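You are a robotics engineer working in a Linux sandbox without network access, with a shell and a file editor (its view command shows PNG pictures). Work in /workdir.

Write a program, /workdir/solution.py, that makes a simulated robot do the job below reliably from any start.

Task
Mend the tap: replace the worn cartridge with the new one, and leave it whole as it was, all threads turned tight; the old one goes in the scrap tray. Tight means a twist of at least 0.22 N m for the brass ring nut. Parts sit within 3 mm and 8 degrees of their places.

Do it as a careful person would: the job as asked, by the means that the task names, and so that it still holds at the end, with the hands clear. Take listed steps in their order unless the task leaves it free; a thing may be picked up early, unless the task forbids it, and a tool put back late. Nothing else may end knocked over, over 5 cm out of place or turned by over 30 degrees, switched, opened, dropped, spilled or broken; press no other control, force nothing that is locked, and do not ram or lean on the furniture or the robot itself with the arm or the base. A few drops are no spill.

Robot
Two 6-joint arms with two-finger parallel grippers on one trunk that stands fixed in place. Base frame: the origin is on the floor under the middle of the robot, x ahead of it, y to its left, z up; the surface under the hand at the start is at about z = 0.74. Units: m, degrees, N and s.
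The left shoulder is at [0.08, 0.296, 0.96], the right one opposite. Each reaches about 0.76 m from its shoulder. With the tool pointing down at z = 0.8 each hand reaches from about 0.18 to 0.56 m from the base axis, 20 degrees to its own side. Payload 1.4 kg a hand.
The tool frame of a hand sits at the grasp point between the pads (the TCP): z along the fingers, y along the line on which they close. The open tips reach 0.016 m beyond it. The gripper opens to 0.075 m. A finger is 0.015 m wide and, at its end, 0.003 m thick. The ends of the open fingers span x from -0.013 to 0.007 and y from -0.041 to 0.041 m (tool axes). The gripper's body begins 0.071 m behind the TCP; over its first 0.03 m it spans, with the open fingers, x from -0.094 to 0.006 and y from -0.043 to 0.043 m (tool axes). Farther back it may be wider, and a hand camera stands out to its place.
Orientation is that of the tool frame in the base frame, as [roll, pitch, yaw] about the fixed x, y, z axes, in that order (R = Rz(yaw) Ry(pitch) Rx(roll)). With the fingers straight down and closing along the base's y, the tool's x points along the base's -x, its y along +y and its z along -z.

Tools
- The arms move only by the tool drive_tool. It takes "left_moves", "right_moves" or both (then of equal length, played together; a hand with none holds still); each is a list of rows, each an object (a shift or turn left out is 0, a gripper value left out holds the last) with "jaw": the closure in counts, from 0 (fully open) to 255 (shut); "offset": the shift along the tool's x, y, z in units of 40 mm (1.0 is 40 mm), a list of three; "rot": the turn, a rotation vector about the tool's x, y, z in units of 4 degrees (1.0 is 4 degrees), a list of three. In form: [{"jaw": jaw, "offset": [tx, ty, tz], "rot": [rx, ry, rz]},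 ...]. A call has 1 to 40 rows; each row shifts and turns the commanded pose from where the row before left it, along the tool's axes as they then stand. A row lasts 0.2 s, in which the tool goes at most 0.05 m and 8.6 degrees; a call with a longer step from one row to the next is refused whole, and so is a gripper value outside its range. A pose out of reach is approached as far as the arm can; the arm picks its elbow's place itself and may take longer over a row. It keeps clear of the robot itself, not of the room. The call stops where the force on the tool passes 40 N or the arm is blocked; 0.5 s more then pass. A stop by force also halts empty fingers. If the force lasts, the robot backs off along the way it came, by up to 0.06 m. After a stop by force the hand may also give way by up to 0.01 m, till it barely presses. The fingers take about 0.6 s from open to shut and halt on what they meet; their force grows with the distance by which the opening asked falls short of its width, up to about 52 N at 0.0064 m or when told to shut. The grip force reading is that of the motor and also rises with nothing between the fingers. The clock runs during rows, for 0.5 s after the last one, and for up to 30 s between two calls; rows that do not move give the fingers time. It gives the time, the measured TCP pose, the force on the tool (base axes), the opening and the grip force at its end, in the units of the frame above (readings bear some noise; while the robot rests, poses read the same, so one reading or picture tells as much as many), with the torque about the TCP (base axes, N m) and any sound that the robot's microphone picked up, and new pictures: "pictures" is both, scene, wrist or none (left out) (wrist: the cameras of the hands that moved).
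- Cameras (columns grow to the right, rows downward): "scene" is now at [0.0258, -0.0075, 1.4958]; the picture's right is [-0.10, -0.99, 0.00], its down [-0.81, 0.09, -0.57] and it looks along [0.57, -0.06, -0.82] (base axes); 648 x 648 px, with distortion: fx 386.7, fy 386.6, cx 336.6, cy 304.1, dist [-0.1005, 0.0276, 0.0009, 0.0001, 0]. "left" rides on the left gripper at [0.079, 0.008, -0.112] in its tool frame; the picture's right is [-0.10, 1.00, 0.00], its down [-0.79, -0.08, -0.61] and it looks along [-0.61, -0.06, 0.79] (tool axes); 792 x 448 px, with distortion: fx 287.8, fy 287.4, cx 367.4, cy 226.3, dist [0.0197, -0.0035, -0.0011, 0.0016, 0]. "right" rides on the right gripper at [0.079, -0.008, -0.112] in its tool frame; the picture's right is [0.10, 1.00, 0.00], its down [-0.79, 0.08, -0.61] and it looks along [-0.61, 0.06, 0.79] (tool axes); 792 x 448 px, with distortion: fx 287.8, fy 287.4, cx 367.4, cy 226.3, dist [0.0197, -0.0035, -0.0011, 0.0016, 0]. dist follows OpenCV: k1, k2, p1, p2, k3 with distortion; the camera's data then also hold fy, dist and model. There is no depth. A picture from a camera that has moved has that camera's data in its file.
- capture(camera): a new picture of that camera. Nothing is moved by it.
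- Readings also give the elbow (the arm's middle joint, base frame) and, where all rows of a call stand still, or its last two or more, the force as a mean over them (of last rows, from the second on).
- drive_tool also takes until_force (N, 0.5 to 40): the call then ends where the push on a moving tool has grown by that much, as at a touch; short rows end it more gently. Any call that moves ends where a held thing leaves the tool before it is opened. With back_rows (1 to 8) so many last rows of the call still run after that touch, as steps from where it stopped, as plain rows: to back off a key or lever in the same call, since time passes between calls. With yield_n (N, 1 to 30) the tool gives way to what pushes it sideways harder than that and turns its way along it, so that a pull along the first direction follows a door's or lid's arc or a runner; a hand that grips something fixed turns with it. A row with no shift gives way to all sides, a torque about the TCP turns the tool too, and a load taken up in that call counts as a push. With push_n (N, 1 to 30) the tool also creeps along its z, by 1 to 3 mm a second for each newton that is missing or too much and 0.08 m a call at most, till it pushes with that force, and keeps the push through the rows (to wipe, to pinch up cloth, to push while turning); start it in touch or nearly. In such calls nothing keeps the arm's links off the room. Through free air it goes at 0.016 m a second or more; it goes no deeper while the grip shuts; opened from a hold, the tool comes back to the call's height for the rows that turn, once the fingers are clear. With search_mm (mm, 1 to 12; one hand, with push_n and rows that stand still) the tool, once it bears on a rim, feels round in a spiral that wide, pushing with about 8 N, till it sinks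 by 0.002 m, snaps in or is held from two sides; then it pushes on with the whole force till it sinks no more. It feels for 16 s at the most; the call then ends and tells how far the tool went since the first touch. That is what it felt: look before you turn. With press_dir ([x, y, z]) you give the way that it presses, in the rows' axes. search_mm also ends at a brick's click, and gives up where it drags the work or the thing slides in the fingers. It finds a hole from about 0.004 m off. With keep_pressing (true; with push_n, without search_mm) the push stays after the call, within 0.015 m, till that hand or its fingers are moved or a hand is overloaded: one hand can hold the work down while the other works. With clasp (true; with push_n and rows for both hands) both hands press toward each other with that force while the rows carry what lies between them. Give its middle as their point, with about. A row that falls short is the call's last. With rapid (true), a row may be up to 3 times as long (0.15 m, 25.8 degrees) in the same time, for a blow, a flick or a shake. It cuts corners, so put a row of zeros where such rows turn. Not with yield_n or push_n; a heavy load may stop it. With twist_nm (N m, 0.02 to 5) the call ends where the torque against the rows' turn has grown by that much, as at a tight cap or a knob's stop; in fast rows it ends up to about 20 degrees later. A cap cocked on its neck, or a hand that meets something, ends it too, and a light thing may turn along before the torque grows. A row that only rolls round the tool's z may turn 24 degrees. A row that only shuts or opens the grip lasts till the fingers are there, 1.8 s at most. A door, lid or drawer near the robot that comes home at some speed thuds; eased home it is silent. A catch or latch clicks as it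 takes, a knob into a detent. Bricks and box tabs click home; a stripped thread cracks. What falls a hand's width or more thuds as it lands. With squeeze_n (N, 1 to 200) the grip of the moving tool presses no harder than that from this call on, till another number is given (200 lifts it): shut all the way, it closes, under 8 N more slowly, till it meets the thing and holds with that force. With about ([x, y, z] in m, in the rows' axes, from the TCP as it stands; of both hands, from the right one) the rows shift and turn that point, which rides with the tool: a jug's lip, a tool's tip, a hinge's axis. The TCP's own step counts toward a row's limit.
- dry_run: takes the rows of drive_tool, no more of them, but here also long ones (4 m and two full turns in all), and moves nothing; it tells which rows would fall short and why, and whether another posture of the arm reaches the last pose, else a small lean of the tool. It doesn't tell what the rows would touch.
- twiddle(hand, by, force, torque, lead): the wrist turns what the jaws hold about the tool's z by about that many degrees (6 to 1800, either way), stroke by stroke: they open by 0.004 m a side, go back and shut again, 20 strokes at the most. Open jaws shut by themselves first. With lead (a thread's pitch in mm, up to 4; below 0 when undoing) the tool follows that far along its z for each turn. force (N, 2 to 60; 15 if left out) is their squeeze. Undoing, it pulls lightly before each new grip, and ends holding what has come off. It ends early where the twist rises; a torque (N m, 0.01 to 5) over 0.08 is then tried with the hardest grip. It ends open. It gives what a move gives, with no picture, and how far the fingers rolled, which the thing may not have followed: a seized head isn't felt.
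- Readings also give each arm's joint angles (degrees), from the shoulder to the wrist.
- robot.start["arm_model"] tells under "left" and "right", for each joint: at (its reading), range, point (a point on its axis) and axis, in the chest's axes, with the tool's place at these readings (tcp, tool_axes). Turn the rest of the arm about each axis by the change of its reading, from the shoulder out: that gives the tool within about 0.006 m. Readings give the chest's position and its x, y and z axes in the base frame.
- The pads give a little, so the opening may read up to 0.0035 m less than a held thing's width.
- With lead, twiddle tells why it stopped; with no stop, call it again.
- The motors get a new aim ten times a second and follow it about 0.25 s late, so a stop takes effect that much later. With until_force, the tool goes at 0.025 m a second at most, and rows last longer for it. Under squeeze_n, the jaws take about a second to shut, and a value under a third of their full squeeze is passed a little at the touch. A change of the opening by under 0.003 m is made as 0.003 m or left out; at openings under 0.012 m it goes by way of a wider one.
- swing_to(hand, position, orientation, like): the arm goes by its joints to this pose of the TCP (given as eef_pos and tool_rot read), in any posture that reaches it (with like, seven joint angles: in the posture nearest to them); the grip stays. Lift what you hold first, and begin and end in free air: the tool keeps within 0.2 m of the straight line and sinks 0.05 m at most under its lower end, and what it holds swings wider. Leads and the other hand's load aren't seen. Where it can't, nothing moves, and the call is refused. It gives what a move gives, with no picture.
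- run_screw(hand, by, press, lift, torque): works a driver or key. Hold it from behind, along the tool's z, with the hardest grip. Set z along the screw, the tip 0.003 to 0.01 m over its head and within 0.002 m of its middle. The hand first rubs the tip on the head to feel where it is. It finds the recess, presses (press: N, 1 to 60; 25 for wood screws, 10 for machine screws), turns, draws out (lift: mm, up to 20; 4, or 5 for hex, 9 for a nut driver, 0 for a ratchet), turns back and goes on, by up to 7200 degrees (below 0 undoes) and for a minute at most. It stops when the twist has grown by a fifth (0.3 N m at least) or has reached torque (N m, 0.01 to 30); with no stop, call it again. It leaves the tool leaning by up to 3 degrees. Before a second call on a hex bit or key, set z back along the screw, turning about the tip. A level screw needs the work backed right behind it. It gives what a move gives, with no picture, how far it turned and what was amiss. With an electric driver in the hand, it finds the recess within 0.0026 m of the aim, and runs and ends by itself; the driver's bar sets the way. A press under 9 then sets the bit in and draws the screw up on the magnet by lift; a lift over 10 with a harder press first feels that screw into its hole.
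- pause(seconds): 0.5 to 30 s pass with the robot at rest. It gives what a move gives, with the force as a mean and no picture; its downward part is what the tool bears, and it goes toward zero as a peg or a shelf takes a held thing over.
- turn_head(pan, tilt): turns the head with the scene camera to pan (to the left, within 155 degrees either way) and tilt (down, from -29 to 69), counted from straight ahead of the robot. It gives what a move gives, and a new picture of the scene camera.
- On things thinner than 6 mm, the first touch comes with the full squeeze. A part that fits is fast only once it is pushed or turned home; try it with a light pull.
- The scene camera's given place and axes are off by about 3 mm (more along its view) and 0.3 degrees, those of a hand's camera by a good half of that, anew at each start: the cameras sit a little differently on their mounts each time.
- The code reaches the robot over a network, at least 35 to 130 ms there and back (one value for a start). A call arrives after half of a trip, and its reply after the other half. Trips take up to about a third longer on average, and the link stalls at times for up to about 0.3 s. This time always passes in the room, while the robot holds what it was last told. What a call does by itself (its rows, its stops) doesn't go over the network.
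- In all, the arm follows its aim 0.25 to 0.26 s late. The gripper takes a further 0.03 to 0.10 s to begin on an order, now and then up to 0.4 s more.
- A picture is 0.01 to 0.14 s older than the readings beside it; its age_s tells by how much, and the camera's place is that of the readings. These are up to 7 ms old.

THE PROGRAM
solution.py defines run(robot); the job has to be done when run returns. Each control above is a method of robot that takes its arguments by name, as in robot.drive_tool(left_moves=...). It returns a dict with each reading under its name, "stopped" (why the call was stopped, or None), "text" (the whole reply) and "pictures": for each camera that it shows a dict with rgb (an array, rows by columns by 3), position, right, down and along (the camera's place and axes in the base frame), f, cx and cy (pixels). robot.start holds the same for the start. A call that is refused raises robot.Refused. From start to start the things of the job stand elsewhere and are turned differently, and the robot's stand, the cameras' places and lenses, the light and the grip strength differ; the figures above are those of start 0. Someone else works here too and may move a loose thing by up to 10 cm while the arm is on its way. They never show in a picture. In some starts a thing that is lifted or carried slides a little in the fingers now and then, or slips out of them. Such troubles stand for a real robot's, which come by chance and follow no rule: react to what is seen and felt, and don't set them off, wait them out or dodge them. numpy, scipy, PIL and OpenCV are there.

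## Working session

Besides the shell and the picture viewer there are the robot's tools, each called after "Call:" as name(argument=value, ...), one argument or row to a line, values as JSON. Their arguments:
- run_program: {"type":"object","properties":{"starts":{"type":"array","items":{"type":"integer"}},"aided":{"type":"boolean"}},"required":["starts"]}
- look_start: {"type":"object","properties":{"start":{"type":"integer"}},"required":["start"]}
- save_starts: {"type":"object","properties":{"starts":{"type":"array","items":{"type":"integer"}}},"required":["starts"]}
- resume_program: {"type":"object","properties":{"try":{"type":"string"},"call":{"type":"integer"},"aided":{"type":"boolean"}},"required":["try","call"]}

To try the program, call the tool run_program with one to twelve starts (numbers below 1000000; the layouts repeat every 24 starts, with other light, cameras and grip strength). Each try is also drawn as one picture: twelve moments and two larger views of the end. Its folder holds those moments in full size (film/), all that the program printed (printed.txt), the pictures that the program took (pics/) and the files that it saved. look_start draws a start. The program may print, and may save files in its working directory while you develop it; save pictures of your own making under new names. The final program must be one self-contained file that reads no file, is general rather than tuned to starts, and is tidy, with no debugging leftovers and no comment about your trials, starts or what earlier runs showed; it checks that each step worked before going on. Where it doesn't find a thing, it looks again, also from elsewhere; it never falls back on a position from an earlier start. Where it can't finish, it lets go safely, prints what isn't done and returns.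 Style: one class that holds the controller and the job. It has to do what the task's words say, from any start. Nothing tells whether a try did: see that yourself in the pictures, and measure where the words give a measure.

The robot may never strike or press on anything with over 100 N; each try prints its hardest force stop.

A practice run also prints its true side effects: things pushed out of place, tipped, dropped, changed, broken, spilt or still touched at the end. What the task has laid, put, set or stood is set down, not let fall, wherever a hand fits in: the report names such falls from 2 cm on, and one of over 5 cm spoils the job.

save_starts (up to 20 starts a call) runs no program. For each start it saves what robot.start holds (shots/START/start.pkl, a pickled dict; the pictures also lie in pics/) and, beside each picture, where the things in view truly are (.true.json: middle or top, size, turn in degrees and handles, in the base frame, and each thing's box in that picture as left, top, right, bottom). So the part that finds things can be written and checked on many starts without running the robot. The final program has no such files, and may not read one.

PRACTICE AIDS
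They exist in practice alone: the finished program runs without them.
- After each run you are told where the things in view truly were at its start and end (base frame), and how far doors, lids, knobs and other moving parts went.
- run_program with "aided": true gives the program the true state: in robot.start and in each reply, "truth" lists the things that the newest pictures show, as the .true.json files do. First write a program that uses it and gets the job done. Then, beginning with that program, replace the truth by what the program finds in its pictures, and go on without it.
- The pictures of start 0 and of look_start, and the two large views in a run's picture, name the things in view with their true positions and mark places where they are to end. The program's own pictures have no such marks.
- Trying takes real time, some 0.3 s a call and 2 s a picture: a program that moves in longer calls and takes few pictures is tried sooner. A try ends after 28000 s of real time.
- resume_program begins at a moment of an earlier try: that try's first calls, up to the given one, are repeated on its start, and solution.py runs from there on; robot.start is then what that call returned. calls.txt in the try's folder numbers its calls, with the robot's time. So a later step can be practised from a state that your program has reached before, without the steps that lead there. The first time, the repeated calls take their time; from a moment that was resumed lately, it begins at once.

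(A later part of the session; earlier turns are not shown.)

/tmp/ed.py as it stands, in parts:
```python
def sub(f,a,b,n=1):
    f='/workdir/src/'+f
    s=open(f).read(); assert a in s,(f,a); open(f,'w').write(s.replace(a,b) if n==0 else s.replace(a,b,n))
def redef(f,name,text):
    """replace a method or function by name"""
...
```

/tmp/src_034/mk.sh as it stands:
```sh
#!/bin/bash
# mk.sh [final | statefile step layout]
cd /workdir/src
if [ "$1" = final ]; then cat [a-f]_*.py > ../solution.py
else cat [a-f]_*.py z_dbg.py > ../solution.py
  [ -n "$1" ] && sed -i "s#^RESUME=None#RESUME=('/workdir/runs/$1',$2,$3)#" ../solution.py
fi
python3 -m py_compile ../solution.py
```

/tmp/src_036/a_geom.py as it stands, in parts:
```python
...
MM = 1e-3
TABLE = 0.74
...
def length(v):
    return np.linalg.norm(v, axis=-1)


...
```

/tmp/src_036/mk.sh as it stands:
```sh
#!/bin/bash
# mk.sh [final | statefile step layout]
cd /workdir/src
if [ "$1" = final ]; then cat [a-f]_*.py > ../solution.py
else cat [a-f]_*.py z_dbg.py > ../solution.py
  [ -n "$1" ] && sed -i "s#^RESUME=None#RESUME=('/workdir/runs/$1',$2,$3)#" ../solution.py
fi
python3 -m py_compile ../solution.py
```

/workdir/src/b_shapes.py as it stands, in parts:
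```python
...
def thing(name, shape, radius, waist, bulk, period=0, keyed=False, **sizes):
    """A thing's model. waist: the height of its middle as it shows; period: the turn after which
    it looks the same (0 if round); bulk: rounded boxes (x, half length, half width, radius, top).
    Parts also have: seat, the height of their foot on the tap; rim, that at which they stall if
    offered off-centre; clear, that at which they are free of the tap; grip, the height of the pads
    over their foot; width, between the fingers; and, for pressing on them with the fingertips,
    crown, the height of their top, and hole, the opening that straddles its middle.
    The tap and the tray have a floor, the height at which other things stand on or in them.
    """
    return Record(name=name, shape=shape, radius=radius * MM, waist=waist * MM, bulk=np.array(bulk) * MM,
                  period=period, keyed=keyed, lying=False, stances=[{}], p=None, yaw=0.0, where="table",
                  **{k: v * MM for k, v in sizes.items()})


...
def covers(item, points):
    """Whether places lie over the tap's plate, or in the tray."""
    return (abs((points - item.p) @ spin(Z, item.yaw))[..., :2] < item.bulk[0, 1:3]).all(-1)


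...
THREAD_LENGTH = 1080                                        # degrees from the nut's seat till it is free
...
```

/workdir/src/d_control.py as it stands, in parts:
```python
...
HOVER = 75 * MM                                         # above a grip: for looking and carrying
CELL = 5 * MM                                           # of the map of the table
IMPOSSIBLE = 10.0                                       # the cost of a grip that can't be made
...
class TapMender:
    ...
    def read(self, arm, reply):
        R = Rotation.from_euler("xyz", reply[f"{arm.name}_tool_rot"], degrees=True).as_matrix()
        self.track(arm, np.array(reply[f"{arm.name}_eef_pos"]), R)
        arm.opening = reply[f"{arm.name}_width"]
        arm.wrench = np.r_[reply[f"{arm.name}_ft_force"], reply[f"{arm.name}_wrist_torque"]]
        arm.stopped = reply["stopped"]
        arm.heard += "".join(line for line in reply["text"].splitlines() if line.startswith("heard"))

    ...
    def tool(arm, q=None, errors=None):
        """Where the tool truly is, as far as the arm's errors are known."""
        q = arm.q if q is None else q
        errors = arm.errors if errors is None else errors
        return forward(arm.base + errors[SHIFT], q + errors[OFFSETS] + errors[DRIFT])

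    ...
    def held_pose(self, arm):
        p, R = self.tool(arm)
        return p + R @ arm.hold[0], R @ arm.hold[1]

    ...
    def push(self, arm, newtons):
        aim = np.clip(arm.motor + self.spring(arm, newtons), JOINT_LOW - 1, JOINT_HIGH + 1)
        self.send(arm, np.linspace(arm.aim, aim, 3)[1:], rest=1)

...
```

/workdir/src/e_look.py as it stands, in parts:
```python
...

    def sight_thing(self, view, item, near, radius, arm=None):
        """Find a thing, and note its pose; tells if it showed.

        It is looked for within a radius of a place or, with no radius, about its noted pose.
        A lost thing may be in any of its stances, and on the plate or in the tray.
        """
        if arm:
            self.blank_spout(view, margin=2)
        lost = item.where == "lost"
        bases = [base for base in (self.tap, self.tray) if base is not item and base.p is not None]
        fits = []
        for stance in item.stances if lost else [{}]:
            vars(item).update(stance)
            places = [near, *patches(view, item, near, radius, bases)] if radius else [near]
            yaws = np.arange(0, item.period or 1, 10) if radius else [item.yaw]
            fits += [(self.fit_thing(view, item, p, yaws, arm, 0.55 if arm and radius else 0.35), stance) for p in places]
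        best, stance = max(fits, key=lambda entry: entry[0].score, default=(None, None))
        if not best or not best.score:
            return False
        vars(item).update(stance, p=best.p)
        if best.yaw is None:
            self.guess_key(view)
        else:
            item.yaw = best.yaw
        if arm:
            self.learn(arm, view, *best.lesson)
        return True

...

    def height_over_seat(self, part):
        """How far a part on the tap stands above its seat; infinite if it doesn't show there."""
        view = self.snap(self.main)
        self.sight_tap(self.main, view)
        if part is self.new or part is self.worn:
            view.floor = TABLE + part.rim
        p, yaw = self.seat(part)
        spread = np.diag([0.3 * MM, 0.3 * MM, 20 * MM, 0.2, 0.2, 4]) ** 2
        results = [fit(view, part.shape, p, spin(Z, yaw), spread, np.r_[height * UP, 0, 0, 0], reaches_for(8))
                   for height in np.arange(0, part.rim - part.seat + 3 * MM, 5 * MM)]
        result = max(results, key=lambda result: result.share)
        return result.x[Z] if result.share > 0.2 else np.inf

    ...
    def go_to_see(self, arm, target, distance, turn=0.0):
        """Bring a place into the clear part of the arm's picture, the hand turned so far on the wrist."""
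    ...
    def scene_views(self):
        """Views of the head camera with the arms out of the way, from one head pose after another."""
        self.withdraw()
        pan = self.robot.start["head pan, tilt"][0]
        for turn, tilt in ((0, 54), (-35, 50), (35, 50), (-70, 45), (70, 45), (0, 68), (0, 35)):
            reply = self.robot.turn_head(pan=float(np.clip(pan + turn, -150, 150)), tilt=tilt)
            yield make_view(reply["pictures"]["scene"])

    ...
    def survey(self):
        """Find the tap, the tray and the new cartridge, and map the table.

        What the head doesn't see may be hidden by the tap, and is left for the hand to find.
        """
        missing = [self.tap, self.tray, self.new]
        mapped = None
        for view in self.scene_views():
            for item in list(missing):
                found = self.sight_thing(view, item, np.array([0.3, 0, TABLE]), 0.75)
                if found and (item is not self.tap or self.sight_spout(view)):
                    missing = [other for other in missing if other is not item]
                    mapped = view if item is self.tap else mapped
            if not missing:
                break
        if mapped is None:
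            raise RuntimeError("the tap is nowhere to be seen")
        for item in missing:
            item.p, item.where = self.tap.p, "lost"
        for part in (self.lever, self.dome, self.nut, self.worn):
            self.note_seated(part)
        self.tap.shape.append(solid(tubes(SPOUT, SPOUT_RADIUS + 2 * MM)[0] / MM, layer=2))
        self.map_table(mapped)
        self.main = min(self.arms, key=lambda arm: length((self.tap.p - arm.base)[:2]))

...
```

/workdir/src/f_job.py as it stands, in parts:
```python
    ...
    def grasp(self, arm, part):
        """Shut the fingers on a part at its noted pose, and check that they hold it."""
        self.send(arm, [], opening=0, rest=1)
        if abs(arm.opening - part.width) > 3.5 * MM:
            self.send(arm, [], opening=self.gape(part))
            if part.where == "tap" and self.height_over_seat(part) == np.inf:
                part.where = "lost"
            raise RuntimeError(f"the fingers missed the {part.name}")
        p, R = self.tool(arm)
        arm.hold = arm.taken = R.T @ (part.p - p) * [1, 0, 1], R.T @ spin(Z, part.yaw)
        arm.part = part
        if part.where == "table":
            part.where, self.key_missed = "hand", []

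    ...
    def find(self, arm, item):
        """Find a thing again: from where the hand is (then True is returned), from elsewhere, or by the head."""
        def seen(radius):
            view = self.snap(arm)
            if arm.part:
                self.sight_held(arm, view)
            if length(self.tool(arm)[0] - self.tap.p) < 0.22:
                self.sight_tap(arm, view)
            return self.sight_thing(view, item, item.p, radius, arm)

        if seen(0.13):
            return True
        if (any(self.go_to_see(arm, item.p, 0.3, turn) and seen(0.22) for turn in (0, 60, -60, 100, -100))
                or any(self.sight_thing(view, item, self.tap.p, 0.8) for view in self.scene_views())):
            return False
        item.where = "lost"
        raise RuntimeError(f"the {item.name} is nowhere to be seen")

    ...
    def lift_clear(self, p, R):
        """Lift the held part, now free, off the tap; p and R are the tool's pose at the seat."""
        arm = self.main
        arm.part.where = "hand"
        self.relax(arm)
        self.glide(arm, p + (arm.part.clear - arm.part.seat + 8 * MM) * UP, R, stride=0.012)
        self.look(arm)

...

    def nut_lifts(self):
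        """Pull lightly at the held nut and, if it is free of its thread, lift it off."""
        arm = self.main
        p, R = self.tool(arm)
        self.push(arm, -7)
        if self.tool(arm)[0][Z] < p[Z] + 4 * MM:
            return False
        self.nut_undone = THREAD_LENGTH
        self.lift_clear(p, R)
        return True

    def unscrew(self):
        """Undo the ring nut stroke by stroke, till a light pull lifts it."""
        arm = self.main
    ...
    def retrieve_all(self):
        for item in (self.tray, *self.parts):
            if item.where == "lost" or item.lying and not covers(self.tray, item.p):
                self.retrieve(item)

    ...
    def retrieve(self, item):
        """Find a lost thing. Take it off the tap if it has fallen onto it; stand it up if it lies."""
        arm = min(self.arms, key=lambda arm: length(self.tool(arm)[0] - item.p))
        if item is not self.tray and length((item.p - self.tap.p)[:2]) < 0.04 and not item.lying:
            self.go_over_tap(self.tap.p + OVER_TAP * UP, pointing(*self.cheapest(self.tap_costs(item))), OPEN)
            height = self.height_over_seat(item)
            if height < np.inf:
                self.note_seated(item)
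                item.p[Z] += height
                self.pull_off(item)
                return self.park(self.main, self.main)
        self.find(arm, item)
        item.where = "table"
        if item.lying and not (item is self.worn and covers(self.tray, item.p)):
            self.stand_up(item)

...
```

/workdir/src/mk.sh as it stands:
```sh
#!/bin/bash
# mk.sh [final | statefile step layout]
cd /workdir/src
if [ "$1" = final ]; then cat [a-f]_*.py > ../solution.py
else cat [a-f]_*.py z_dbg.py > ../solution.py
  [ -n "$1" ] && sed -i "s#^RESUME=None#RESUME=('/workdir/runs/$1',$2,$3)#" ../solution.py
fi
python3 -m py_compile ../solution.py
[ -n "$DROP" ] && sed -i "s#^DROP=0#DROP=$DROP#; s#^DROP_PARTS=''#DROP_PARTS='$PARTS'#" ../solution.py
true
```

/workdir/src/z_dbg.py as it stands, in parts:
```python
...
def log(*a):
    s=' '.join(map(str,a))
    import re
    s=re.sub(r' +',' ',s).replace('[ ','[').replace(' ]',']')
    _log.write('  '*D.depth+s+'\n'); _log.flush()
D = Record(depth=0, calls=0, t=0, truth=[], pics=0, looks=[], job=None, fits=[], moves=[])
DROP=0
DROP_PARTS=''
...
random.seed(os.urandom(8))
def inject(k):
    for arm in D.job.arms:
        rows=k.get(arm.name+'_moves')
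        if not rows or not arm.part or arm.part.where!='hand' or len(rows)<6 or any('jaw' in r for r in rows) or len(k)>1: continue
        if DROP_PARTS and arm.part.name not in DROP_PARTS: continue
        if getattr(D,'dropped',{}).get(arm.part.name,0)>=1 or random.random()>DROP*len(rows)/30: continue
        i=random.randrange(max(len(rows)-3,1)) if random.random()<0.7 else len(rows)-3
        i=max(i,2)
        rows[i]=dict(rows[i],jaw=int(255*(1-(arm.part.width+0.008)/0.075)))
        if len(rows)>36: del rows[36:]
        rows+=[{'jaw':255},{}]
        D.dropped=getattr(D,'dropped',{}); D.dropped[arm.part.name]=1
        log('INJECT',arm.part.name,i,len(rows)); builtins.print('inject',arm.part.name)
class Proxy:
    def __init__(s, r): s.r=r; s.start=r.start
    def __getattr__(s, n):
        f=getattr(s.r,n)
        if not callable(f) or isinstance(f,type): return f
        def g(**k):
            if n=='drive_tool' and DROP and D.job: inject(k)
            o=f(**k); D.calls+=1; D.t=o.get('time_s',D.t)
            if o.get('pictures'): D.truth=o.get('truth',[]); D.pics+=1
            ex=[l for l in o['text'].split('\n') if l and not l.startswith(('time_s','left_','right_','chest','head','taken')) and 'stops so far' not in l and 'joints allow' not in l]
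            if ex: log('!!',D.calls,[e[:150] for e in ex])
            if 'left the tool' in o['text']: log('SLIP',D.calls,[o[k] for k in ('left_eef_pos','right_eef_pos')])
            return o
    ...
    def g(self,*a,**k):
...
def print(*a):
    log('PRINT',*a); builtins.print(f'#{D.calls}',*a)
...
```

View /workdir/runs/038_start63/film.png

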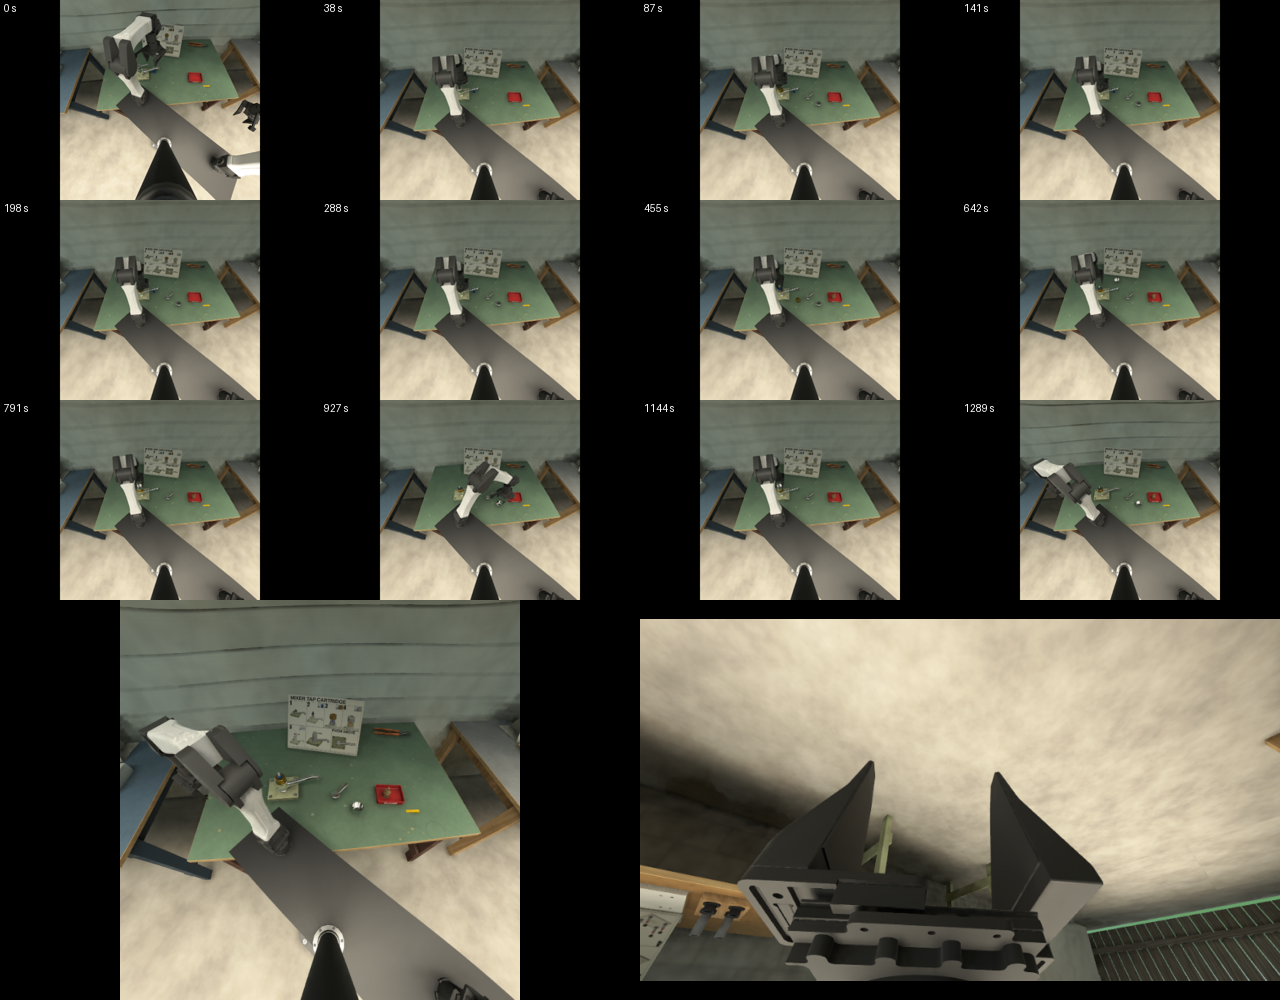

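```bash
cd /workdir; python3 - <<'EOF'
import glob,re
for f in sorted(glob.glob('/workdir/runs/0[23]*/log.txt')):
    L=open(f).read().split('\n'); g=None
    for i,l in enumerate(L):
        if 'grasp(' in l: g=l.strip()
        if 'SLIP' in l and not any('INJECT' in x for x in L[max(0,i-3):i]):
            print(f.split('/')[-2], g[:60] if g else '', '|', L[i-1].strip()[:60],'|', l.strip()[:70])
            for x in L[i+1:i+40]:
                if 'sight_thing' in x and 'True' in x: print('      ',re.sub(r'\[\(.*\)\]','',x.strip())[:140]); break
EOF
src/lg 038_start58 INJECT 22 "settle|sight_tap|held at|rise"; echo; src/lg 038_start59 "INJECT lever" 25 "settle|sight_tap|held at|rise"
```

```text
034_start24 grasp(right,worn cartridge) #168 t256.3 r p[-232.4 -225.2 39 | !! 169 ['stopped in row 5 (right hand): the held thing left  | SLIP 169 [[0.0341, 0.5669, 0.9993], [0.2567, -0.022, 0.8553]]
       sight_thing(worn cartridge,0.22,right) pic 38 True  [-194.8 -203.7 0.] -0 ERR [-17.8 -2.7 9.] yaw 0.0 tilt 0.0/90
036_start51 grasp(left,lever) #15 t31.7 l p[0.4 -1.3 134.] h-90 tl4.9,-0 | !! 24 ['heard: thud', 'stopped in row 21 (left hand): the he | SLIP 24 [[0.4073, 0.4347, 0.8613], [0.0365, -0.5673, 1.0026]]
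       sight_thing(lever,0.13,left) pic 9 True  [-94.6 54.5 0.] -78 ERR [1.1 4.8 0.] yaw 0.1 tilt 0.0/0
037_start57 grasp(right,lever) #17 t33.8 r p[-0.6 0.8 134.] h-102 tl4.6, | !! 20 ['heard: pop', 'stopped in row 3 (right hand): the hel | SLIP 20 [[0.0365, 0.5685, 1.0038], [0.5225, -0.2361, 0.9062]]
038_start63 grasp(left,ring nut) #167 t316.9 l p[3.1 -1.2 99.8] h-45 tl5 | !! 173 ['stopped in row 35 (left hand): the held thing left  | SLIP 173 [[0.3371, 0.3828, 0.8401], [0.0317, -0.5653, 1.0046]]
       sight_thing(ring nut,0.22,left) pic 32 True  [49.7 -171.4 0.] 1 ERR [-4.3 0.6 0.] yaw 0.0 tilt 0.0/0
038_start63 grasp(left,worn cartridge) #185 t350.8 l p[0.8 1.2 105.3] h5 | !! 193 ['heard: thud', 'stopped in row 22 (left hand): the h | SLIP 193 [[0.3699, 0.089, 0.861], [0.0315, -0.5654, 1.0047]]
       sight_thing(worn cartridge,0.13,left) pic 37 True  [108.4 -467.8 0.] 1 ERR [-10.2 -0. 0.] yaw 0.0 tilt 0.0/0
  INJECT worn cartridge 7 26
  !! 194 ['heard: thud']
PRINT Setback while scrapping the worn cartridge: the worn cartridge slipped out of the fingers
> recover() #194 t281.5
  > retrieve(worn cartridge) #197 t284.6
    > find(right,worn cartridge) #197 t284.6
      sight_thing(worn cartridge,0.13,right) pic 37 False [(0, 0.0), (0, 0.0)]
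      travel(right) #199 t286.2 r p[75. -517.2 167.9] h-0 tl15.6,0.1 w57.6 F[11.1 0.3 1.5] Tz0.07
      sight_thing(worn cartridge,0.22,right) pic 38 False [(0, 0.0), (0, 0.0)]
      travel(right) #201 t288.8 r p[78.5 -579.3 153.3] h50 tl19.8,0.5 w57.6 F[-5.8 1.3 -0.8] Tz-0.06
      sight_thing(worn cartridge,0.22,right) pic 39 False [(0, 0.0), (0, 0.0)]
      travel(right) #203 t292.7 r p[80.4 -470.5 153.1] h-39 tl19.4,-0.3 w57.6 F[-5.5 -2.2 -1.1] Tz0.01
      sight_thing(worn cartridge,0.22,right) pic 40 False [(0, 0.0), (0, 0.0)]
      travel(right) #205 t297.3 r p[85.1 -640.6 119.3] h70 tl39.9,0.0 w57.6 F[-10.4 5. -1.3] Tz-0.01
      sight_thing(worn cartridge,0.22,right) pic 41 False [(0, 0.0), (0, 0.0)]
      travel(right) #207 t301.9 r p[83.4 -470.5 156.2] h-40 tl20.3,0.2 w57.6 F[2.5 -0.4 0.4] Tz0.06
      sight_thing(worn cartridge,0.22,right) pic 42 False [(0, 0.0), (0, 0.0)]
      travel(right) #209 t307.5 r p[-447.1 -817.5 261.] h-96 tl8.9,0.4 w57.6 F[0.6 -2.9 1.4] Tz-0.05
      sight_thing(worn cartridge,0.8) pic 43 True [(1, 0.09), (7, 0.78), (8, 0.62), (9, 0.69), (5, 0.38), (3, 0.2), (9, 0.6), (11, 0.73), (13, 0.81), (10, 0.62)] [469.6 -240.6
    > stand_up(worn cartridge) #210 t308.6
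      > pick(left,worn cartridge) #210 t308.6
      > pick(left,worn cartridge) #210 t308.6

    INJECT lever 2 24
    !! 405 ['heard: thud']
PRINT Setback while fitting the lever: the lever slipped out of the fingers
> recover() #405 t603.2
  > retrieve(lever) #407 t605.3
    travel(left,0.075) #408 t608.7 l p[2.1 -0.8 171.3] h-90 tl5.1,0.3 w74.9 F[-0.8 0.1 1.4] Tz0.05
    height_over_seat(lever) 5.5 [(103, 0.8), (17, 0.24), (18, 0.25), (18, 0.25), (18, 0.25)] #410 t608.7 l p[1.9 0. 171.8] h-90 tl5.2,0.1 w74.9 F[-0.8 0.1 1.4] Tz0.05
    travel(left,0.065) #411 t612.9 l p[0.9 3.6 164.] h-90 tl4.7,-0.0 w65.1 F[-0.1 0.4 1.4] Tz0.03
    height_over_seat(lever) inf [(90, 0.68), (15, 0.19), (14, 0.18), (9, 0.13), (10, 0.15)] #426 t624.7 l p[0.9 0.1 139.] h-90 tl4.8,0.0 w64.8 F[-0.3 0.4 0.7] Tz0.00
PRINT Setback while fitting the lever: the fingers missed the lever
> recover() #426 t624.7
  > retrieve(lever) #429 t627.5
    travel(left,0.075) #430 t631.3 l p[-1.9 -1.5 169.] h-90 tl5.3,-0.1 w74.5 F[-5.9 -0.7 -0.5] Tz0.02
    height_over_seat(lever) 4.7 [(104, 0.82), (23, 0.32), (21, 0.28), (20, 0.28), (9, 0.12)] #432 t631.3 l p[-1.8 -0.8 169.3] h-90 tl5.2,-0.3 w74.5 F[-5.9 -0.7 -0.5] Tz0.02
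    travel(left,0.065) #433 t635.8 l p[2.7 1.6 167.5] h-89 tl4.5,0.5 w64.8 F[-7.4 -0.1 -1.6] Tz-0.01
    height_over_seat(lever) -5.3 [(94, 0.69), (19, 0.25), (16, 0.21), (12, 0.18), (12, 0.18)] #445 t644.1 l p[1. 0.4 139.7] h-90 tl4.7,0.2 w65.1 F[0. -0.2 -1.] Tz0.02
PRINT Setback while fitting the lever: the fingers missed the lever
> recover() #445 t644.1
> put_on(lever) #448 t646.9
  > press_on_top(lever) #448 t646.9
    travel(left,0.008) #449 t651.0 l p[-0.7 -0.9 167.9] h-90 tl5.3,-0.1 w7.7 F[-4.9 -0.1 -0.6] Tz0.07
    sink(left) True #460 t658.7 l p[-0.9 -0.5 150.7] h-90 tl5.2,-0.2 w7.7 F[-0.6 0.3 0.7] Tz0.00
    push(left,10) #461 t659.9 l p[-2.7 -1.6 146.4] h-90 tl5.6,-0.9 w7.7 F[-1.4 0.1 5.5] Tz-0.01
    push(left,15) #462 t661.1 l p[-2.7 -1.9 145.5] h-90 tl5.7,-1.0 w7.3 F[-1.3 -0.4 12.4] Tz0.01
    push(left,19) #463 t662.3 l p[-2.6 -2.2 145.] h-90 tl5.8,-1.0 w7.3 F[-0.3 0.2 16.1] Tz-0.02
```

```bash
cd /workdir; src/lg 038_start58 "stand_up" 14 "settle|sight_tap|held at|rise"; echo; src/lg 038_start60 "INJECT ring" 22 "settle|sight_tap|held at|rise"; echo;  src/lg 038_start62 "INJECT" 60 "settle|sight_tap|held at|rise|travel|push|wind|release|grasp" | cut -c1-150 | head -50
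```

```text
    > stand_up(worn cartridge) #210 t308.6
      > pick(left,worn cartridge) #210 t308.6
      > pick(left,worn cartridge) #210 t308.6
      > pick(left,worn cartridge) #210 t308.6
      > pick(left,worn cartridge) #210 t308.6
      > pick(left,worn cartridge) #210 t308.6
PRINT Setback while scrapping the worn cartridge: no grip suits the worn cartridge
> recover() #210 t308.6
  > retrieve(worn cartridge) #212 t310.8
    > find(right,worn cartridge) #212 t310.8
      sight_thing(worn cartridge,0.13,right) pic 44 False [(0, 0.0)]
      sight_thing(worn cartridge,0.8) pic 45 True [(3, 0.2), (12, 0.8), (10, 0.67), (13, 0.81), (10, 0.62)] [468.7 -240.4 0.] -97 LYING ERR [492.6 -24.9 9.] yaw -123.8 tilt 0.
    > stand_up(worn cartridge) #214 t312.4
      > pick(left,worn cartridge) #214 t312.4

    INJECT ring nut 23 28
PRINT Setback while fitting the ring nut: the ring nut slipped out of the fingers
> recover() #279 t399.2
  > retrieve(ring nut) #281 t401.2
    travel(left,0.075) #282 t405.4 l p[2.7 -0.9 171.7] h30 tl5.7,-0.7 w75.0 F[3.8 0.2 2.7] Tz0.04
    height_over_seat(ring nut) inf [(98, 0.78), (8, 0.17), (8, 0.17), (8, 0.17), (8, 0.17), (3, 0.06), (3, 0.06)] #284 t405.4 l p[2.9 -0.7 171.4] h30 tl5.7,-0.8 w75.0 F[3.8 0.
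    > find(left,ring nut) #284 t405.4
      sight_thing(ring nut,0.13,left) pic 62 False [(3, 0.11), (10, 0.29), (10, 0.33)]
      travel(left) #286 t408.2 l p[-51.2 -8. 204.2] h0 tl4.5,-0.1 w75.0 F[1. 0.5 0.6] Tz0.06
      sight_thing(ring nut,0.22,left) pic 63 False [(0, 0.0), (8, 0.33)]
      travel(left) #288 t411.0 l p[-19.9 -45.3 202.8] h60 tl4.6,0.8 w75.0 F[-7.1 1.3 -2.3] Tz-0.06
      sight_thing(ring nut,0.22,left) pic 64 False [(6, 0.27), (9, 0.33), (5, 0.19)]
      travel(left) #290 t415.6 l p[-30.6 39.8 207.4] h-60 tl5.4,0.3 w75.0 F[3. 0.2 1.1] Tz0.00
      sight_thing(ring nut,0.22,left) pic 65 False [(2, 0.07), (10, 0.56), (5, 0.24)]
      travel(left) #292 t421.8 l p[10.3 -9.3 208.4] h110 tl-5.1,0.7 w75.0 F[-5.1 -1.1 -1.7] Tz-0.03
      sight_thing(ring nut,0.22,left) pic 66 False [(10, 0.42), (6, 0.2)]
      travel(left) #294 t429.0 l p[-4.8 32.3 211.2] h-100 tl-0.1,0.0 w75.0 F[2. 0.7 -0.2] Tz0.01
      sight_thing(ring nut,0.22,left) pic 67 False [(3, 0.1), (9, 0.64), (7, 0.39), (8, 0.35)]
      travel(left) #296 t435.8 l p[-467.3 269.7 263.4] h96 tl12.8,1.5 w75.0 F[0.8 5. 2.4] Tz0.01
      sight_thing(ring nut,0.8) pic 68 False [(1, 0.08), (7, 0.58), (8, 0.62), (8, 0.62), (5, 0.28)]
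      sight_thing(ring nut,0.8) pic 69 True [(2, 0.11), (7, 0.58), (9, 0.5), (11, 0.61), (4, 0.25)] [82.3 38. 0.] -0 ERR [82.3 47. -86.] yaw 0.0 tilt 0.0/39
> put_on(ring nut) #298 t438.4

    INJECT lever 4 23
    !! 25 ['heard: thud']
PRINT Setback while taking the lever off: the lever slipped out of the fingers
> recover() #25 t44.1
  > retrieve(lever) #28 t47.7
    > find(left,lever) #28 t47.7
      sight_thing(lever,0.13,left) pic 9 False [(0, 0.0), (7, 0.13), (4, 0.5)]
      sight_thing(lever,0.22,left) pic 10 True [(0, 0.0), (40, 0.87), (16, 0.28), (10, 0.16), (7, 0.21)] [-152.4 99.9 0.] -98 ERR [0.1 0.7 0.] yaw 0.2
> take_off(lever) #31 t49.3
> take_off(dome) #31 t49.3
  sight_held(left) pic 14 True [(46, 0.61), (44, 0.59)] hold [1.8 0.9 21.5] x [0.4 0.7 -0.7 0.1 -0.4 -1.2] ERR [1. 0.8 -1.1] yaw 0.0 tilt 0.4/0
  !! 45 ['heard: pop']
  sight_held(left) pic 15 True [(64, 0.85), (64, 0.85)] hold [0.9 0.7 22.1] x [1.5 -0. -1.5 -0.9 -1.5 0.3] ERR [0.9 1.3 -1.] yaw 0.0 tilt 0.9/1
  > park(left,left) #48 t66.3
    INJECT dome 11 19
    !! 49 ['heard: thud']
PRINT Setback while taking the dome off: the dome slipped out of the fingers
> recover() #49 t71.6
  > retrieve(dome) #52 t75.2
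    > find(left,dome) #52 t75.2
      sight_thing(dome,0.13,left) pic 16 False [(0, 0.0)]
      sight_thing(dome,0.22,left) pic 17 False [(0, 0.0), (11, 0.34), (7, 0.23), (12, 0.19), (4, 0.1)]
      sight_thing(dome,0.22,left) pic 18 False [(0, 0.0), (13, 0.31), (6, 0.08), (6, 0.18), (0, 0.0)]
      sight_thing(dome,0.22,left) pic 19 False [(0, 0.0), (14, 0.33), (6, 0.08), (9, 0.27), (8, 0.24)]
      sight_thing(dome,0.22,left) pic 20 False [(0, 0.0), (20, 0.27), (4, 0.12), (5, 0.12), (6, 0.18)]
      sight_thing(dome,0.22,left) pic 21 False [(0, 0.0), (19, 0.34), (5, 0.07), (7, 0.7), (6, 0.33)]
      sight_thing(dome,0.8) pic 22 False [(5, 0.21), (6, 0.25), (5, 0.19), (5, 0.21), (5, 0.21)]
      sight_thing(dome,0.8) pic 23 False [(10, 0.34), (4, 0.1), (9, 0.27), (5, 0.21), (4, 0.19)]
      sight_thing(dome,0.8) pic 24 True [(6, 0.25), (9, 0.38), (5, 0.14), (6, 0.25), (5, 0.21)] [120. 252.7 0.] -0 ERR [-1. 12.7 5.] yaw 0.0 tilt 0.0/
> take_off(dome) #67 t108.8
> take_off(ring nut) #67 t108.8
  sight_held(left) pic 32 True [(34, 0.76), (34, 0.76)] hold [3.8 0.3 22.8] x [-0.5 -0.9 -1.4 -0.1 0.1 -0.6] ERR [-0.6 0.6 0.] yaw 0.0 tilt 1.5/0
  > park(left,left) #115 t218.5
    INJECT ring nut 6 17
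    !! 116 ['heard: thud, thud, thud']
PRINT Setback while taking the ring nut off: the ring nut slipped out of the fingers
> recover() #116 t223.4
  > retrieve(ring nut) #119 t227.1
    > find(left,ring nut) #119 t227.1
      sight_thing(ring nut,0.13,left) pic 33 False [(0, 0.0)]
      sight_thing(ring nut,0.22,left) pic 34 False [(0, 0.0)]
      sight_thing(ring nut,0.22,left) pic 35 False [(0, 0.0)]
      sight_thing(ring nut,0.22,left) pic 36 False [(0, 0.0)]
      sight_thing(ring nut,0.22,left) pic 37 False [(0, 0.0)]
      sight_thing(ring nut,0.22,left) pic 38 False [(0, 0.0)]
      sight_thing(ring nut,0.8) pic 39 False [(2, 0.17), (3, 0.25), (3, 0.21), (1, 0.08), (2, 0.17)]
      sight_thing(ring nut,0.8) pic 40 False [(2, 0.12), (5, 0.42), (3, 0.25), (1, 0.08), (4, 0.24)]
      sight_thing(ring nut,0.8) pic 41 False [(1, 0.08), (1, 0.08), (5, 0.2), (1, 0.08), (2, 0.17)]
      sight_thing(ring nut,0.8) pic 42 False [(0, 0.0), (3, 0.23), (1, 0.08)]
      sight_thing(ring nut,0.8) pic 43 False [(3, 0.19), (3, 0.2)]
```

```bash
cd /workdir; src/lg 038_start63 "INJECT dome" 22 "settle|sight_tap|held at|rise"; grep -n "pic" runs/038_start60/log.txt | tail -3 | cut -c1-100
```

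```text
    INJECT dome 14 19
    !! 383 ['heard: thud']
PRINT Setback while fitting the dome: the dome slipped out of the fingers
> recover() #383 t639.0
  > retrieve(dome) #386 t641.9
    travel(left,0.075) #387 t645.5 l p[-1.2 1.3 168.7] h80 tl4.9,-0.3 w75.1 F[-1. 0.8 1.6] Tz-0.05
    height_over_seat(dome) inf [(106, 0.85), (3, 0.04), (3, 0.04), (3, 0.04), (3, 0.04), (3, 0.04), (3, 0.04), (1, 0.01)] #389 t645.5 l p[-3.3 1.6 167.8] h81 tl4.9,-0.0 w75.1 
    > find(left,dome) #389 t645.5
      sight_thing(dome,0.13,left) pic 76 False [(11, 0.21), (7, 0.13), (5, 0.08), (5, 0.07), (5, 0.16)]
      travel(left) #391 t649.1 l p[-9.2 -31.3 210.1] h49 tl-0.0,-0.7 w75.1 F[-2.5 -1.8 -0.3] Tz0.02
      sight_thing(dome,0.22,left) pic 77 False [(13, 0.3), (7, 0.17), (6, 0.12), (3, 0.05), (4, 0.07)]
      travel(left) #393 t652.2 l p[18.5 -25.8 207.2] h110 tl0.2,0.6 w75.1 F[0.3 -0.5 0.9] Tz-0.06
      sight_thing(dome,0.22,left) pic 78 False [(9, 0.25), (28, 0.47), (8, 0.18), (5, 0.09), (5, 0.14)]
      travel(left) #395 t656.9 l p[-26.1 -1.6 212.1] h-10 tl0.9,0.7 w75.1 F[2.6 3.4 0.6] Tz0.05
      sight_thing(dome,0.22,left) pic 79 False [(12, 0.26), (11, 0.38), (6, 0.25), (8, 0.15), (3, 0.06)]
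      travel(left) #397 t663.1 l p[30.6 -10. 205.5] h150 tl0.5,0.8 w75.1 F[-1.9 -4.4 -1.] Tz0.00
      sight_thing(dome,0.22,left) pic 80 False [(9, 0.25), (10, 0.23), (7, 0.12), (5, 0.08), (3, 0.07)]
      travel(left) #399 t670.2 l p[-22. 19.2 212.] h-50 tl0.3,0.9 w75.1 F[3. 4. 1.8] Tz0.03
      sight_thing(dome,0.22,left) pic 81 False [(11, 0.23), (8, 0.5), (7, 0.12), (6, 0.12), (4, 0.1)]
      travel(left) #401 t675.7 l p[-236.2 23.5 256.5] h95 tl11.9,-3.2 w75.1 F[0. 1.9 1.5] Tz-0.05
      sight_thing(dome,0.8) pic 82 True [(5, 0.21), (11, 0.46), (8, 0.33), (5, 0.21), (5, 0.19)] [240.4 9.1 0.] -0 
> put_on(dome) #402 t676.8
332:  > pick(left,ring nut) #306 t447.0
333:  > pick(left,ring nut) #306 t447.0
334:  > pick(left,ring nut) #306 t447.0
```

```bash
cd /workdir; cat > /tmp/e6.py <<'EOF'
exec(open('/tmp/ed.py').read())
redef('f_job.py','nut_lifts','''
    def nut_lifts(self):
        """Pull lightly at the held nut and, if it is free of its thread, lift it off."""
        arm = self.main
        p, R = self.tool(arm)
        for newtons in (7, 12):
            self.push(arm, -newtons)
            if self.tool(arm)[0][Z] > p[Z] + 4 * MM:
                self.nut_undone = THREAD_LENGTH
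                self.lift_clear(p, R)
                return True
        return False
''')
sub('e_look.py','def height_over_seat(self, part):','def height_over_seat(self, part, least_share=0.2):')
sub('e_look.py','if result.share > 0.2 else np.inf','if result.share > least_share else np.inf')
sub('f_job.py','''            if part.where == "tap" and self.height_over_seat(part) == np.inf:''','''            if part.where == "tap" and self.height_over_seat(part, 0.4) == np.inf:''')
sub('f_job.py','''            height = self.height_over_seat(item)
''','''            height = self.height_over_seat(item, 0.4)
''')
sub('f_job.py','''item.where == "lost" or item.lying and not covers(self.tray, item.p):''','''item.where == "lost" or item is self.new and item.lying:''')
sub('f_job.py','''        if item.lying and not (item is self.worn and covers(self.tray, item.p)):''','''        if item is self.new and item.lying:''')
sub('f_job.py','''        """Find a lost thing. Take it off the tap if it has fallen onto it; stand it up if it lies."""''','''        """Find a lost thing. Take it off the tap if it has fallen onto it; stand the new cartridge up if it lies."""''')
sub('f_job.py','''        if (any(self.go_to_see(arm, item.p, 0.3, turn) and seen(0.22) for turn in (0, 60, -60, 100, -100))
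                or any(self.sight_thing(view, item, self.tap.p, 0.8) for view in self.scene_views())):
            return False
        item.where = "lost"
''','''        if any(self.go_to_see(arm, item.p, 0.3, turn) and seen(0.22) for turn in (0, 60, -60, 100, -100)):
            return False
        for view in self.scene_views():
            for near, radius in ((item.p, 0.3), WORKSPACE):
                if self.sight_thing(view, item, near, radius, doubted=item.guesses):
                    item.guesses.append(item.p)
                    return False
        item.where, item.guesses = "lost", []
''')
sub('b_shapes.py','p=None, yaw=0.0, where="table",','p=None, yaw=0.0, where="table", guesses=[],')
sub('d_control.py','''CELL = 5 * MM ''','''WORKSPACE = np.array([0.1, 0, TABLE]), 0.75             # middle and radius of what the hands reach
CELL = 5 * MM ''')
sub('e_look.py','found = self.sight_thing(view, item, np.array([0.3, 0, TABLE]), 0.75)','found = self.sight_thing(view, item, *WORKSPACE)')
sub('e_look.py','def sight_thing(self, view, item, near, radius, arm=None):','def sight_thing(self, view, item, near, radius, arm=None, doubted=()):')
sub('e_look.py','''        A lost thing may be in any of its stances, and on the plate or in the tray.
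''','''        A lost thing may be in any of its stances, and on the plate or in the tray.
        Finds at the doubted places don't count.
''')
sub('e_look.py','''        best, stance = max(fits, key=lambda entry: entry[0].score, default=(None, None))
        if not best or not best.score:
            return False
''','''        fits = [(found, stance) for found, stance in fits
                if found.score and all(length(found.p - p) > 0.04 for p in doubted)]
        if not fits:
            return False
        best, stance = max(fits, key=lambda entry: entry[0].score)
''')
redef('z_dbg.py','inject','''
def inject(k):
    for arm in D.job.arms:
        rows=k.get(arm.name+'_moves')
        if not rows: continue
        if not arm.part or arm.part.where!='hand': D.fuse=None if not any(a.part for a in D.job.arms) else getattr(D,'fuse',None); continue
        if getattr(D,'fuse',None) is None:
            D.dropped=getattr(D,'dropped',{})
            ok=(not DROP_PARTS or arm.part.name in DROP_PARTS) and arm.part.name not in D.dropped and random.random()<DROP
            D.fuse=random.randrange(2,36) if ok else 1e9
        if D.fuse>=len(rows) or len(k)>1 or any('jaw' in r for r in rows): D.fuse-=len(rows); continue
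        i=max(D.fuse,0); D.fuse=1e9
        rows[i]=dict(rows[i],jaw=int(255*(1-(arm.opening+0.003)/0.075)))
        del rows[min(i+3,36):]
        rows+=[{},{},{'jaw':255},{}]
        D.dropped[arm.part.name]=1; D.injected=True
        log('INJECT',arm.part.name,i,len(rows),(D.job.held_pose(arm)[0]-D.job.tap.p)*1e3); builtins.print('inject',arm.part.name)
''')
sub('z_dbg.py','''            o=f(**k);''','''            o=f(**k)
            if getattr(D,'injected',0): D.injected=False; o['stopped']='injected'
            pass;''')
EOF
python3 /tmp/e6.py; grep -n "guesses" src/[a-f]*.py; python3 /tmp/t5.py 2>&1 | tail -30 | cut -c1-170
```

```text
src/b_shapes.py:32:                  period=period, keyed=keyed, lying=False, stances=[{}], p=None, yaw=0.0, where="table", guesses=[],
src/f_job.py:64:                if self.sight_thing(view, item, near, radius, doubted=item.guesses):
src/f_job.py:65:                    item.guesses.append(item.p)
src/f_job.py:67:        item.where, item.guesses = "lost", []
0 left -90 2080 [0.1  0.11 0.3 ] 1.1s leve -90,5 0.1 dome -30,5 0.0 ring -30,5 0.5 worn -10,5 0.0 new  0,5 0.0 | new -10,30 0.7 tray -50,5 13.5 | new 70,45 0.9 tray 0,5 0
1 left -90 1943 [0.09 0.11 0.36] 1.0s leve -90,5 0.1 dome -30,5 0.0 ring -30,5 0.5 worn -10,5 0.0 new  0,5 0.0 | new -50,20 0.3 tray -40,50 0.9 | new 30,5 0.0 tray 120,5 
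2 left -90 2064 [0.09 0.1  0.34] 0.9s leve -100,-5 0.6 dome 30,10 0.2 ring 30,10 0.7 worn 0,10 0.1 new  0,10 0.1 | new -50,25 0.4 tray -50,5 13.5 | new 30,5 0.0 tray 0,5 
3 left -90 1887 [0.1  0.36] 1.0s leve -90,5 0.2 dome -30,5 0.0 ring -30,5 0.5 worn -10,5 0.0 new  0,5 0.0 | new -40,50 0.9 tray -60,50 1.0 | new -10,40 0.8 tray 0,5 0.0
4 left -90 1874 [0.09 0.1  0.4 ] 1.0s leve -90,5 0.2 dome 30,5 0.1 ring 30,5 0.5 worn 0,5 0.0 new  0,5 0.0 | new -40,30 0.5 tray -30,5 0.0 | new 20,5 0.0 tray 40,15 0.2
5 left -90 1943 [0.1  0.11 0.34] 0.8s leve -90,5 0.2 dome -30,5 0.0 ring -30,5 0.5 worn -10,5 0.0 new  0,5 0.0 | new -70,40 0.8 tray -50,5 13.5 | new 100,5 13.6 tray 10,1
6 left -90 1998 [0.1  0.1  0.31] 0.9s leve -90,5 0.2 dome -30,5 0.1 ring -30,5 0.5 worn 0,5 0.0 new  0,5 0.0 | new -10,5 0.0 tray -50,30 0.5 | new 60,35 0.6 tray 20,5 0.0
7 left -90 2145 [0.09 0.1  0.28] 1.1s leve -90,5 0.2 dome 30,5 0.0 ring 30,5 0.4 worn 10,5 0.0 new  0,5 0.0 | new 0,5 0.6 tray -50,40 0.7 | new 0,-5 13.8 tray 10,5 0.0
8 left -90 2176 [0.11 0.11 0.25] 0.9s leve -90,5 0.2 dome -30,5 0.0 ring -30,5 0.5 worn -10,5 0.0 new  0,5 0.0 | new -30,45 0.8 tray -40,5 13.5 | new 30,35 0.6 tray 10,20
9 right -135 1249 [0.05 0.33] 1.1s leve -100,5 0.8 dome 10,10 0.1 ring 70,5 0.6 worn 10,5 0.0 new  -40,5 0.2 | new -50,5 13.5 tray 170,5 13.7 | new -20,5 0.0 tray -10,40 
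10 left -90 1801 [0.1  0.1  0.38] 0.9s leve -90,5 0.2 dome -30,5 0.0 ring -30,5 0.5 worn -10,5 0.0 new  0,5 0.0 | new -40,15 0.2 tray -40,5 13.5 | new 30,10 0.1 tray 0,25
11 left -90 1921 [0.09 0.11 0.35] 0.8s leve -90,5 0.2 dome 30,5 0.0 ring 30,5 0.4 worn 10,5 0.0 new  0,5 0.0 | new -30,20 0.4 tray -50,5 0.0 | new 30,20 0.3 tray 50,5 0.0
12 left -90 2057 [0.1  0.31] 0.9s leve -90,5 0.2 dome 30,5 0.1 ring 30,5 0.5 worn 0,5 0.0 new  0,5 0.0 | new -30,15 0.2 tray -40,40 0.7 | new 40,15 0.2 tray 20,10 0.2
13 left -90 2122 [0.09 0.09 0.25] 1.0s leve -90,5 0.2 dome 30,5 0.0 ring 30,5 0.4 worn 10,5 0.0 new  0,5 0.0 | new -30,5 0.0 tray -30,40 0.7 | new 40,25 0.4 tray 30,25 0.
14 left -90 2013 [0.1  0.1  0.29] 1.0s leve -90,5 0.1 dome -30,5 0.0 ring -30,5 0.5 worn -10,5 0.0 new  0,5 0.0 | new -30,35 0.6 tray -40,5 13.5 | new 30,20 0.3 tray 10,2
15 left -45 1586 [0.08 0.1  0.29] 0.8s leve -40,5 0.3 dome 80,5 0.1 ring 80,5 0.5 worn 50,5 0.0 new  50,5 0.1 | new 40,-10 1.6 tray -20,20 0.3 | new 50,-10 15.1 tray 30,5
16 left -90 2129 [0.1  0.11 0.25] 0.9s leve -90,5 0.2 dome -30,5 0.0 ring -30,5 0.5 worn -10,5 0.0 new  0,5 0.0 | new -50,40 0.7 tray -60,5 13.5 | new 30,5 0.0 tray 0,5 0
17 left -90 1988 [0.1  0.11 0.37] 0.9s leve -90,5 0.2 dome -30,5 0.0 ring -30,5 0.5 worn -10,5 0.0 new  0,5 0.0 | new 10,45 2.4 tray -50,5 13.5 | new 10,45 2.4 tray 0,15 
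18 left -90 2079 [0.09 0.11 0.32] 0.9s leve -90,5 0.2 dome 30,5 0.0 ring 30,5 0.4 worn 10,5 0.0 new  0,5 0.0 | new -30,20 0.3 tray -50,10 0.1 | new 40,30 0.5 tray 30,5 0.
19 left -90 1913 [0.1  0.1  0.34] 0.9s leve -90,5 0.2 dome -30,5 0.0 ring -30,5 0.5 worn -10,5 0.0 new  0,5 0.0 | new -30,20 0.3 tray -40,5 13.5 | new 90,50 1.4 tray 10,2
20 left -90 2164 [0.1  0.1  0.25] 0.9s leve -90,5 0.1 dome -30,5 0.0 ring -30,5 0.5 worn -10,5 0.0 new  0,5 0.0 | new -30,25 0.5 tray -50,5 0.0 | new 50,25 0.4 tray 50,5 
21 left -90 2079 [0.1  0.1  0.27] 1.1s leve -90,5 0.2 dome -30,5 0.0 ring -30,5 0.5 worn -10,5 0.0 new  0,5 0.0 | new -130,5 0.2 tray -50,25 0.4 | new 80,20 0.4 tray 20,5
22 left -90 2002 [0.09 0.1  0.33] 1.0s leve -80,10 0.5 dome -30,10 0.1 ring -30,10 0.7 worn -60,5 0.1 new  0,10 0.1 | new 0,35 0.7 tray -50,45 0.8 | new 20,40 0.7 tray 10
23 left -90 2007 [0.1  0.1  0.32] 1.1s leve -90,5 0.2 dome -30,5 0.0 ring -30,5 0.5 worn -10,5 0.0 new  0,5 0.0 | new -50,20 0.3 tray -50,50 12.1 | new 30,5 0.0 tray 20,1
```

```bash
cd /workdir; cat > /tmp/e7.py <<'EOF'
exec(open('/tmp/ed.py').read())
sub('f_job.py','''        if seen(0.13):
            return True
        if any(self.go_to_see(arm, item.p, 0.3, turn) and seen(0.22) for turn in (0, 60, -60, 100, -100)):
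            return False
''','''        in_view = seen(0.13)
        if in_view or any(self.go_to_see(arm, item.p, 0.3, turn) and seen(0.22) for turn in (0, 60, -60, 100, -100)):
            item.guesses = []
            return in_view
''')
sub('f_job.py','''        """Find a thing again: from where the hand is (then True is returned), from elsewhere, or by the head."""''','''        """Find a thing again: from where the hand is (then True is returned), from elsewhere, or by the head.

        What the head finds is a guess, which isn't made twice unless a hand bears it out.
        """''')
EOF
python3 /tmp/e7.py; DROP=0.35 src/mk.sh; grep -n "^DROP" solution.py
```

```text
1630:DROP=0.35
1631:DROP_PARTS=''
```

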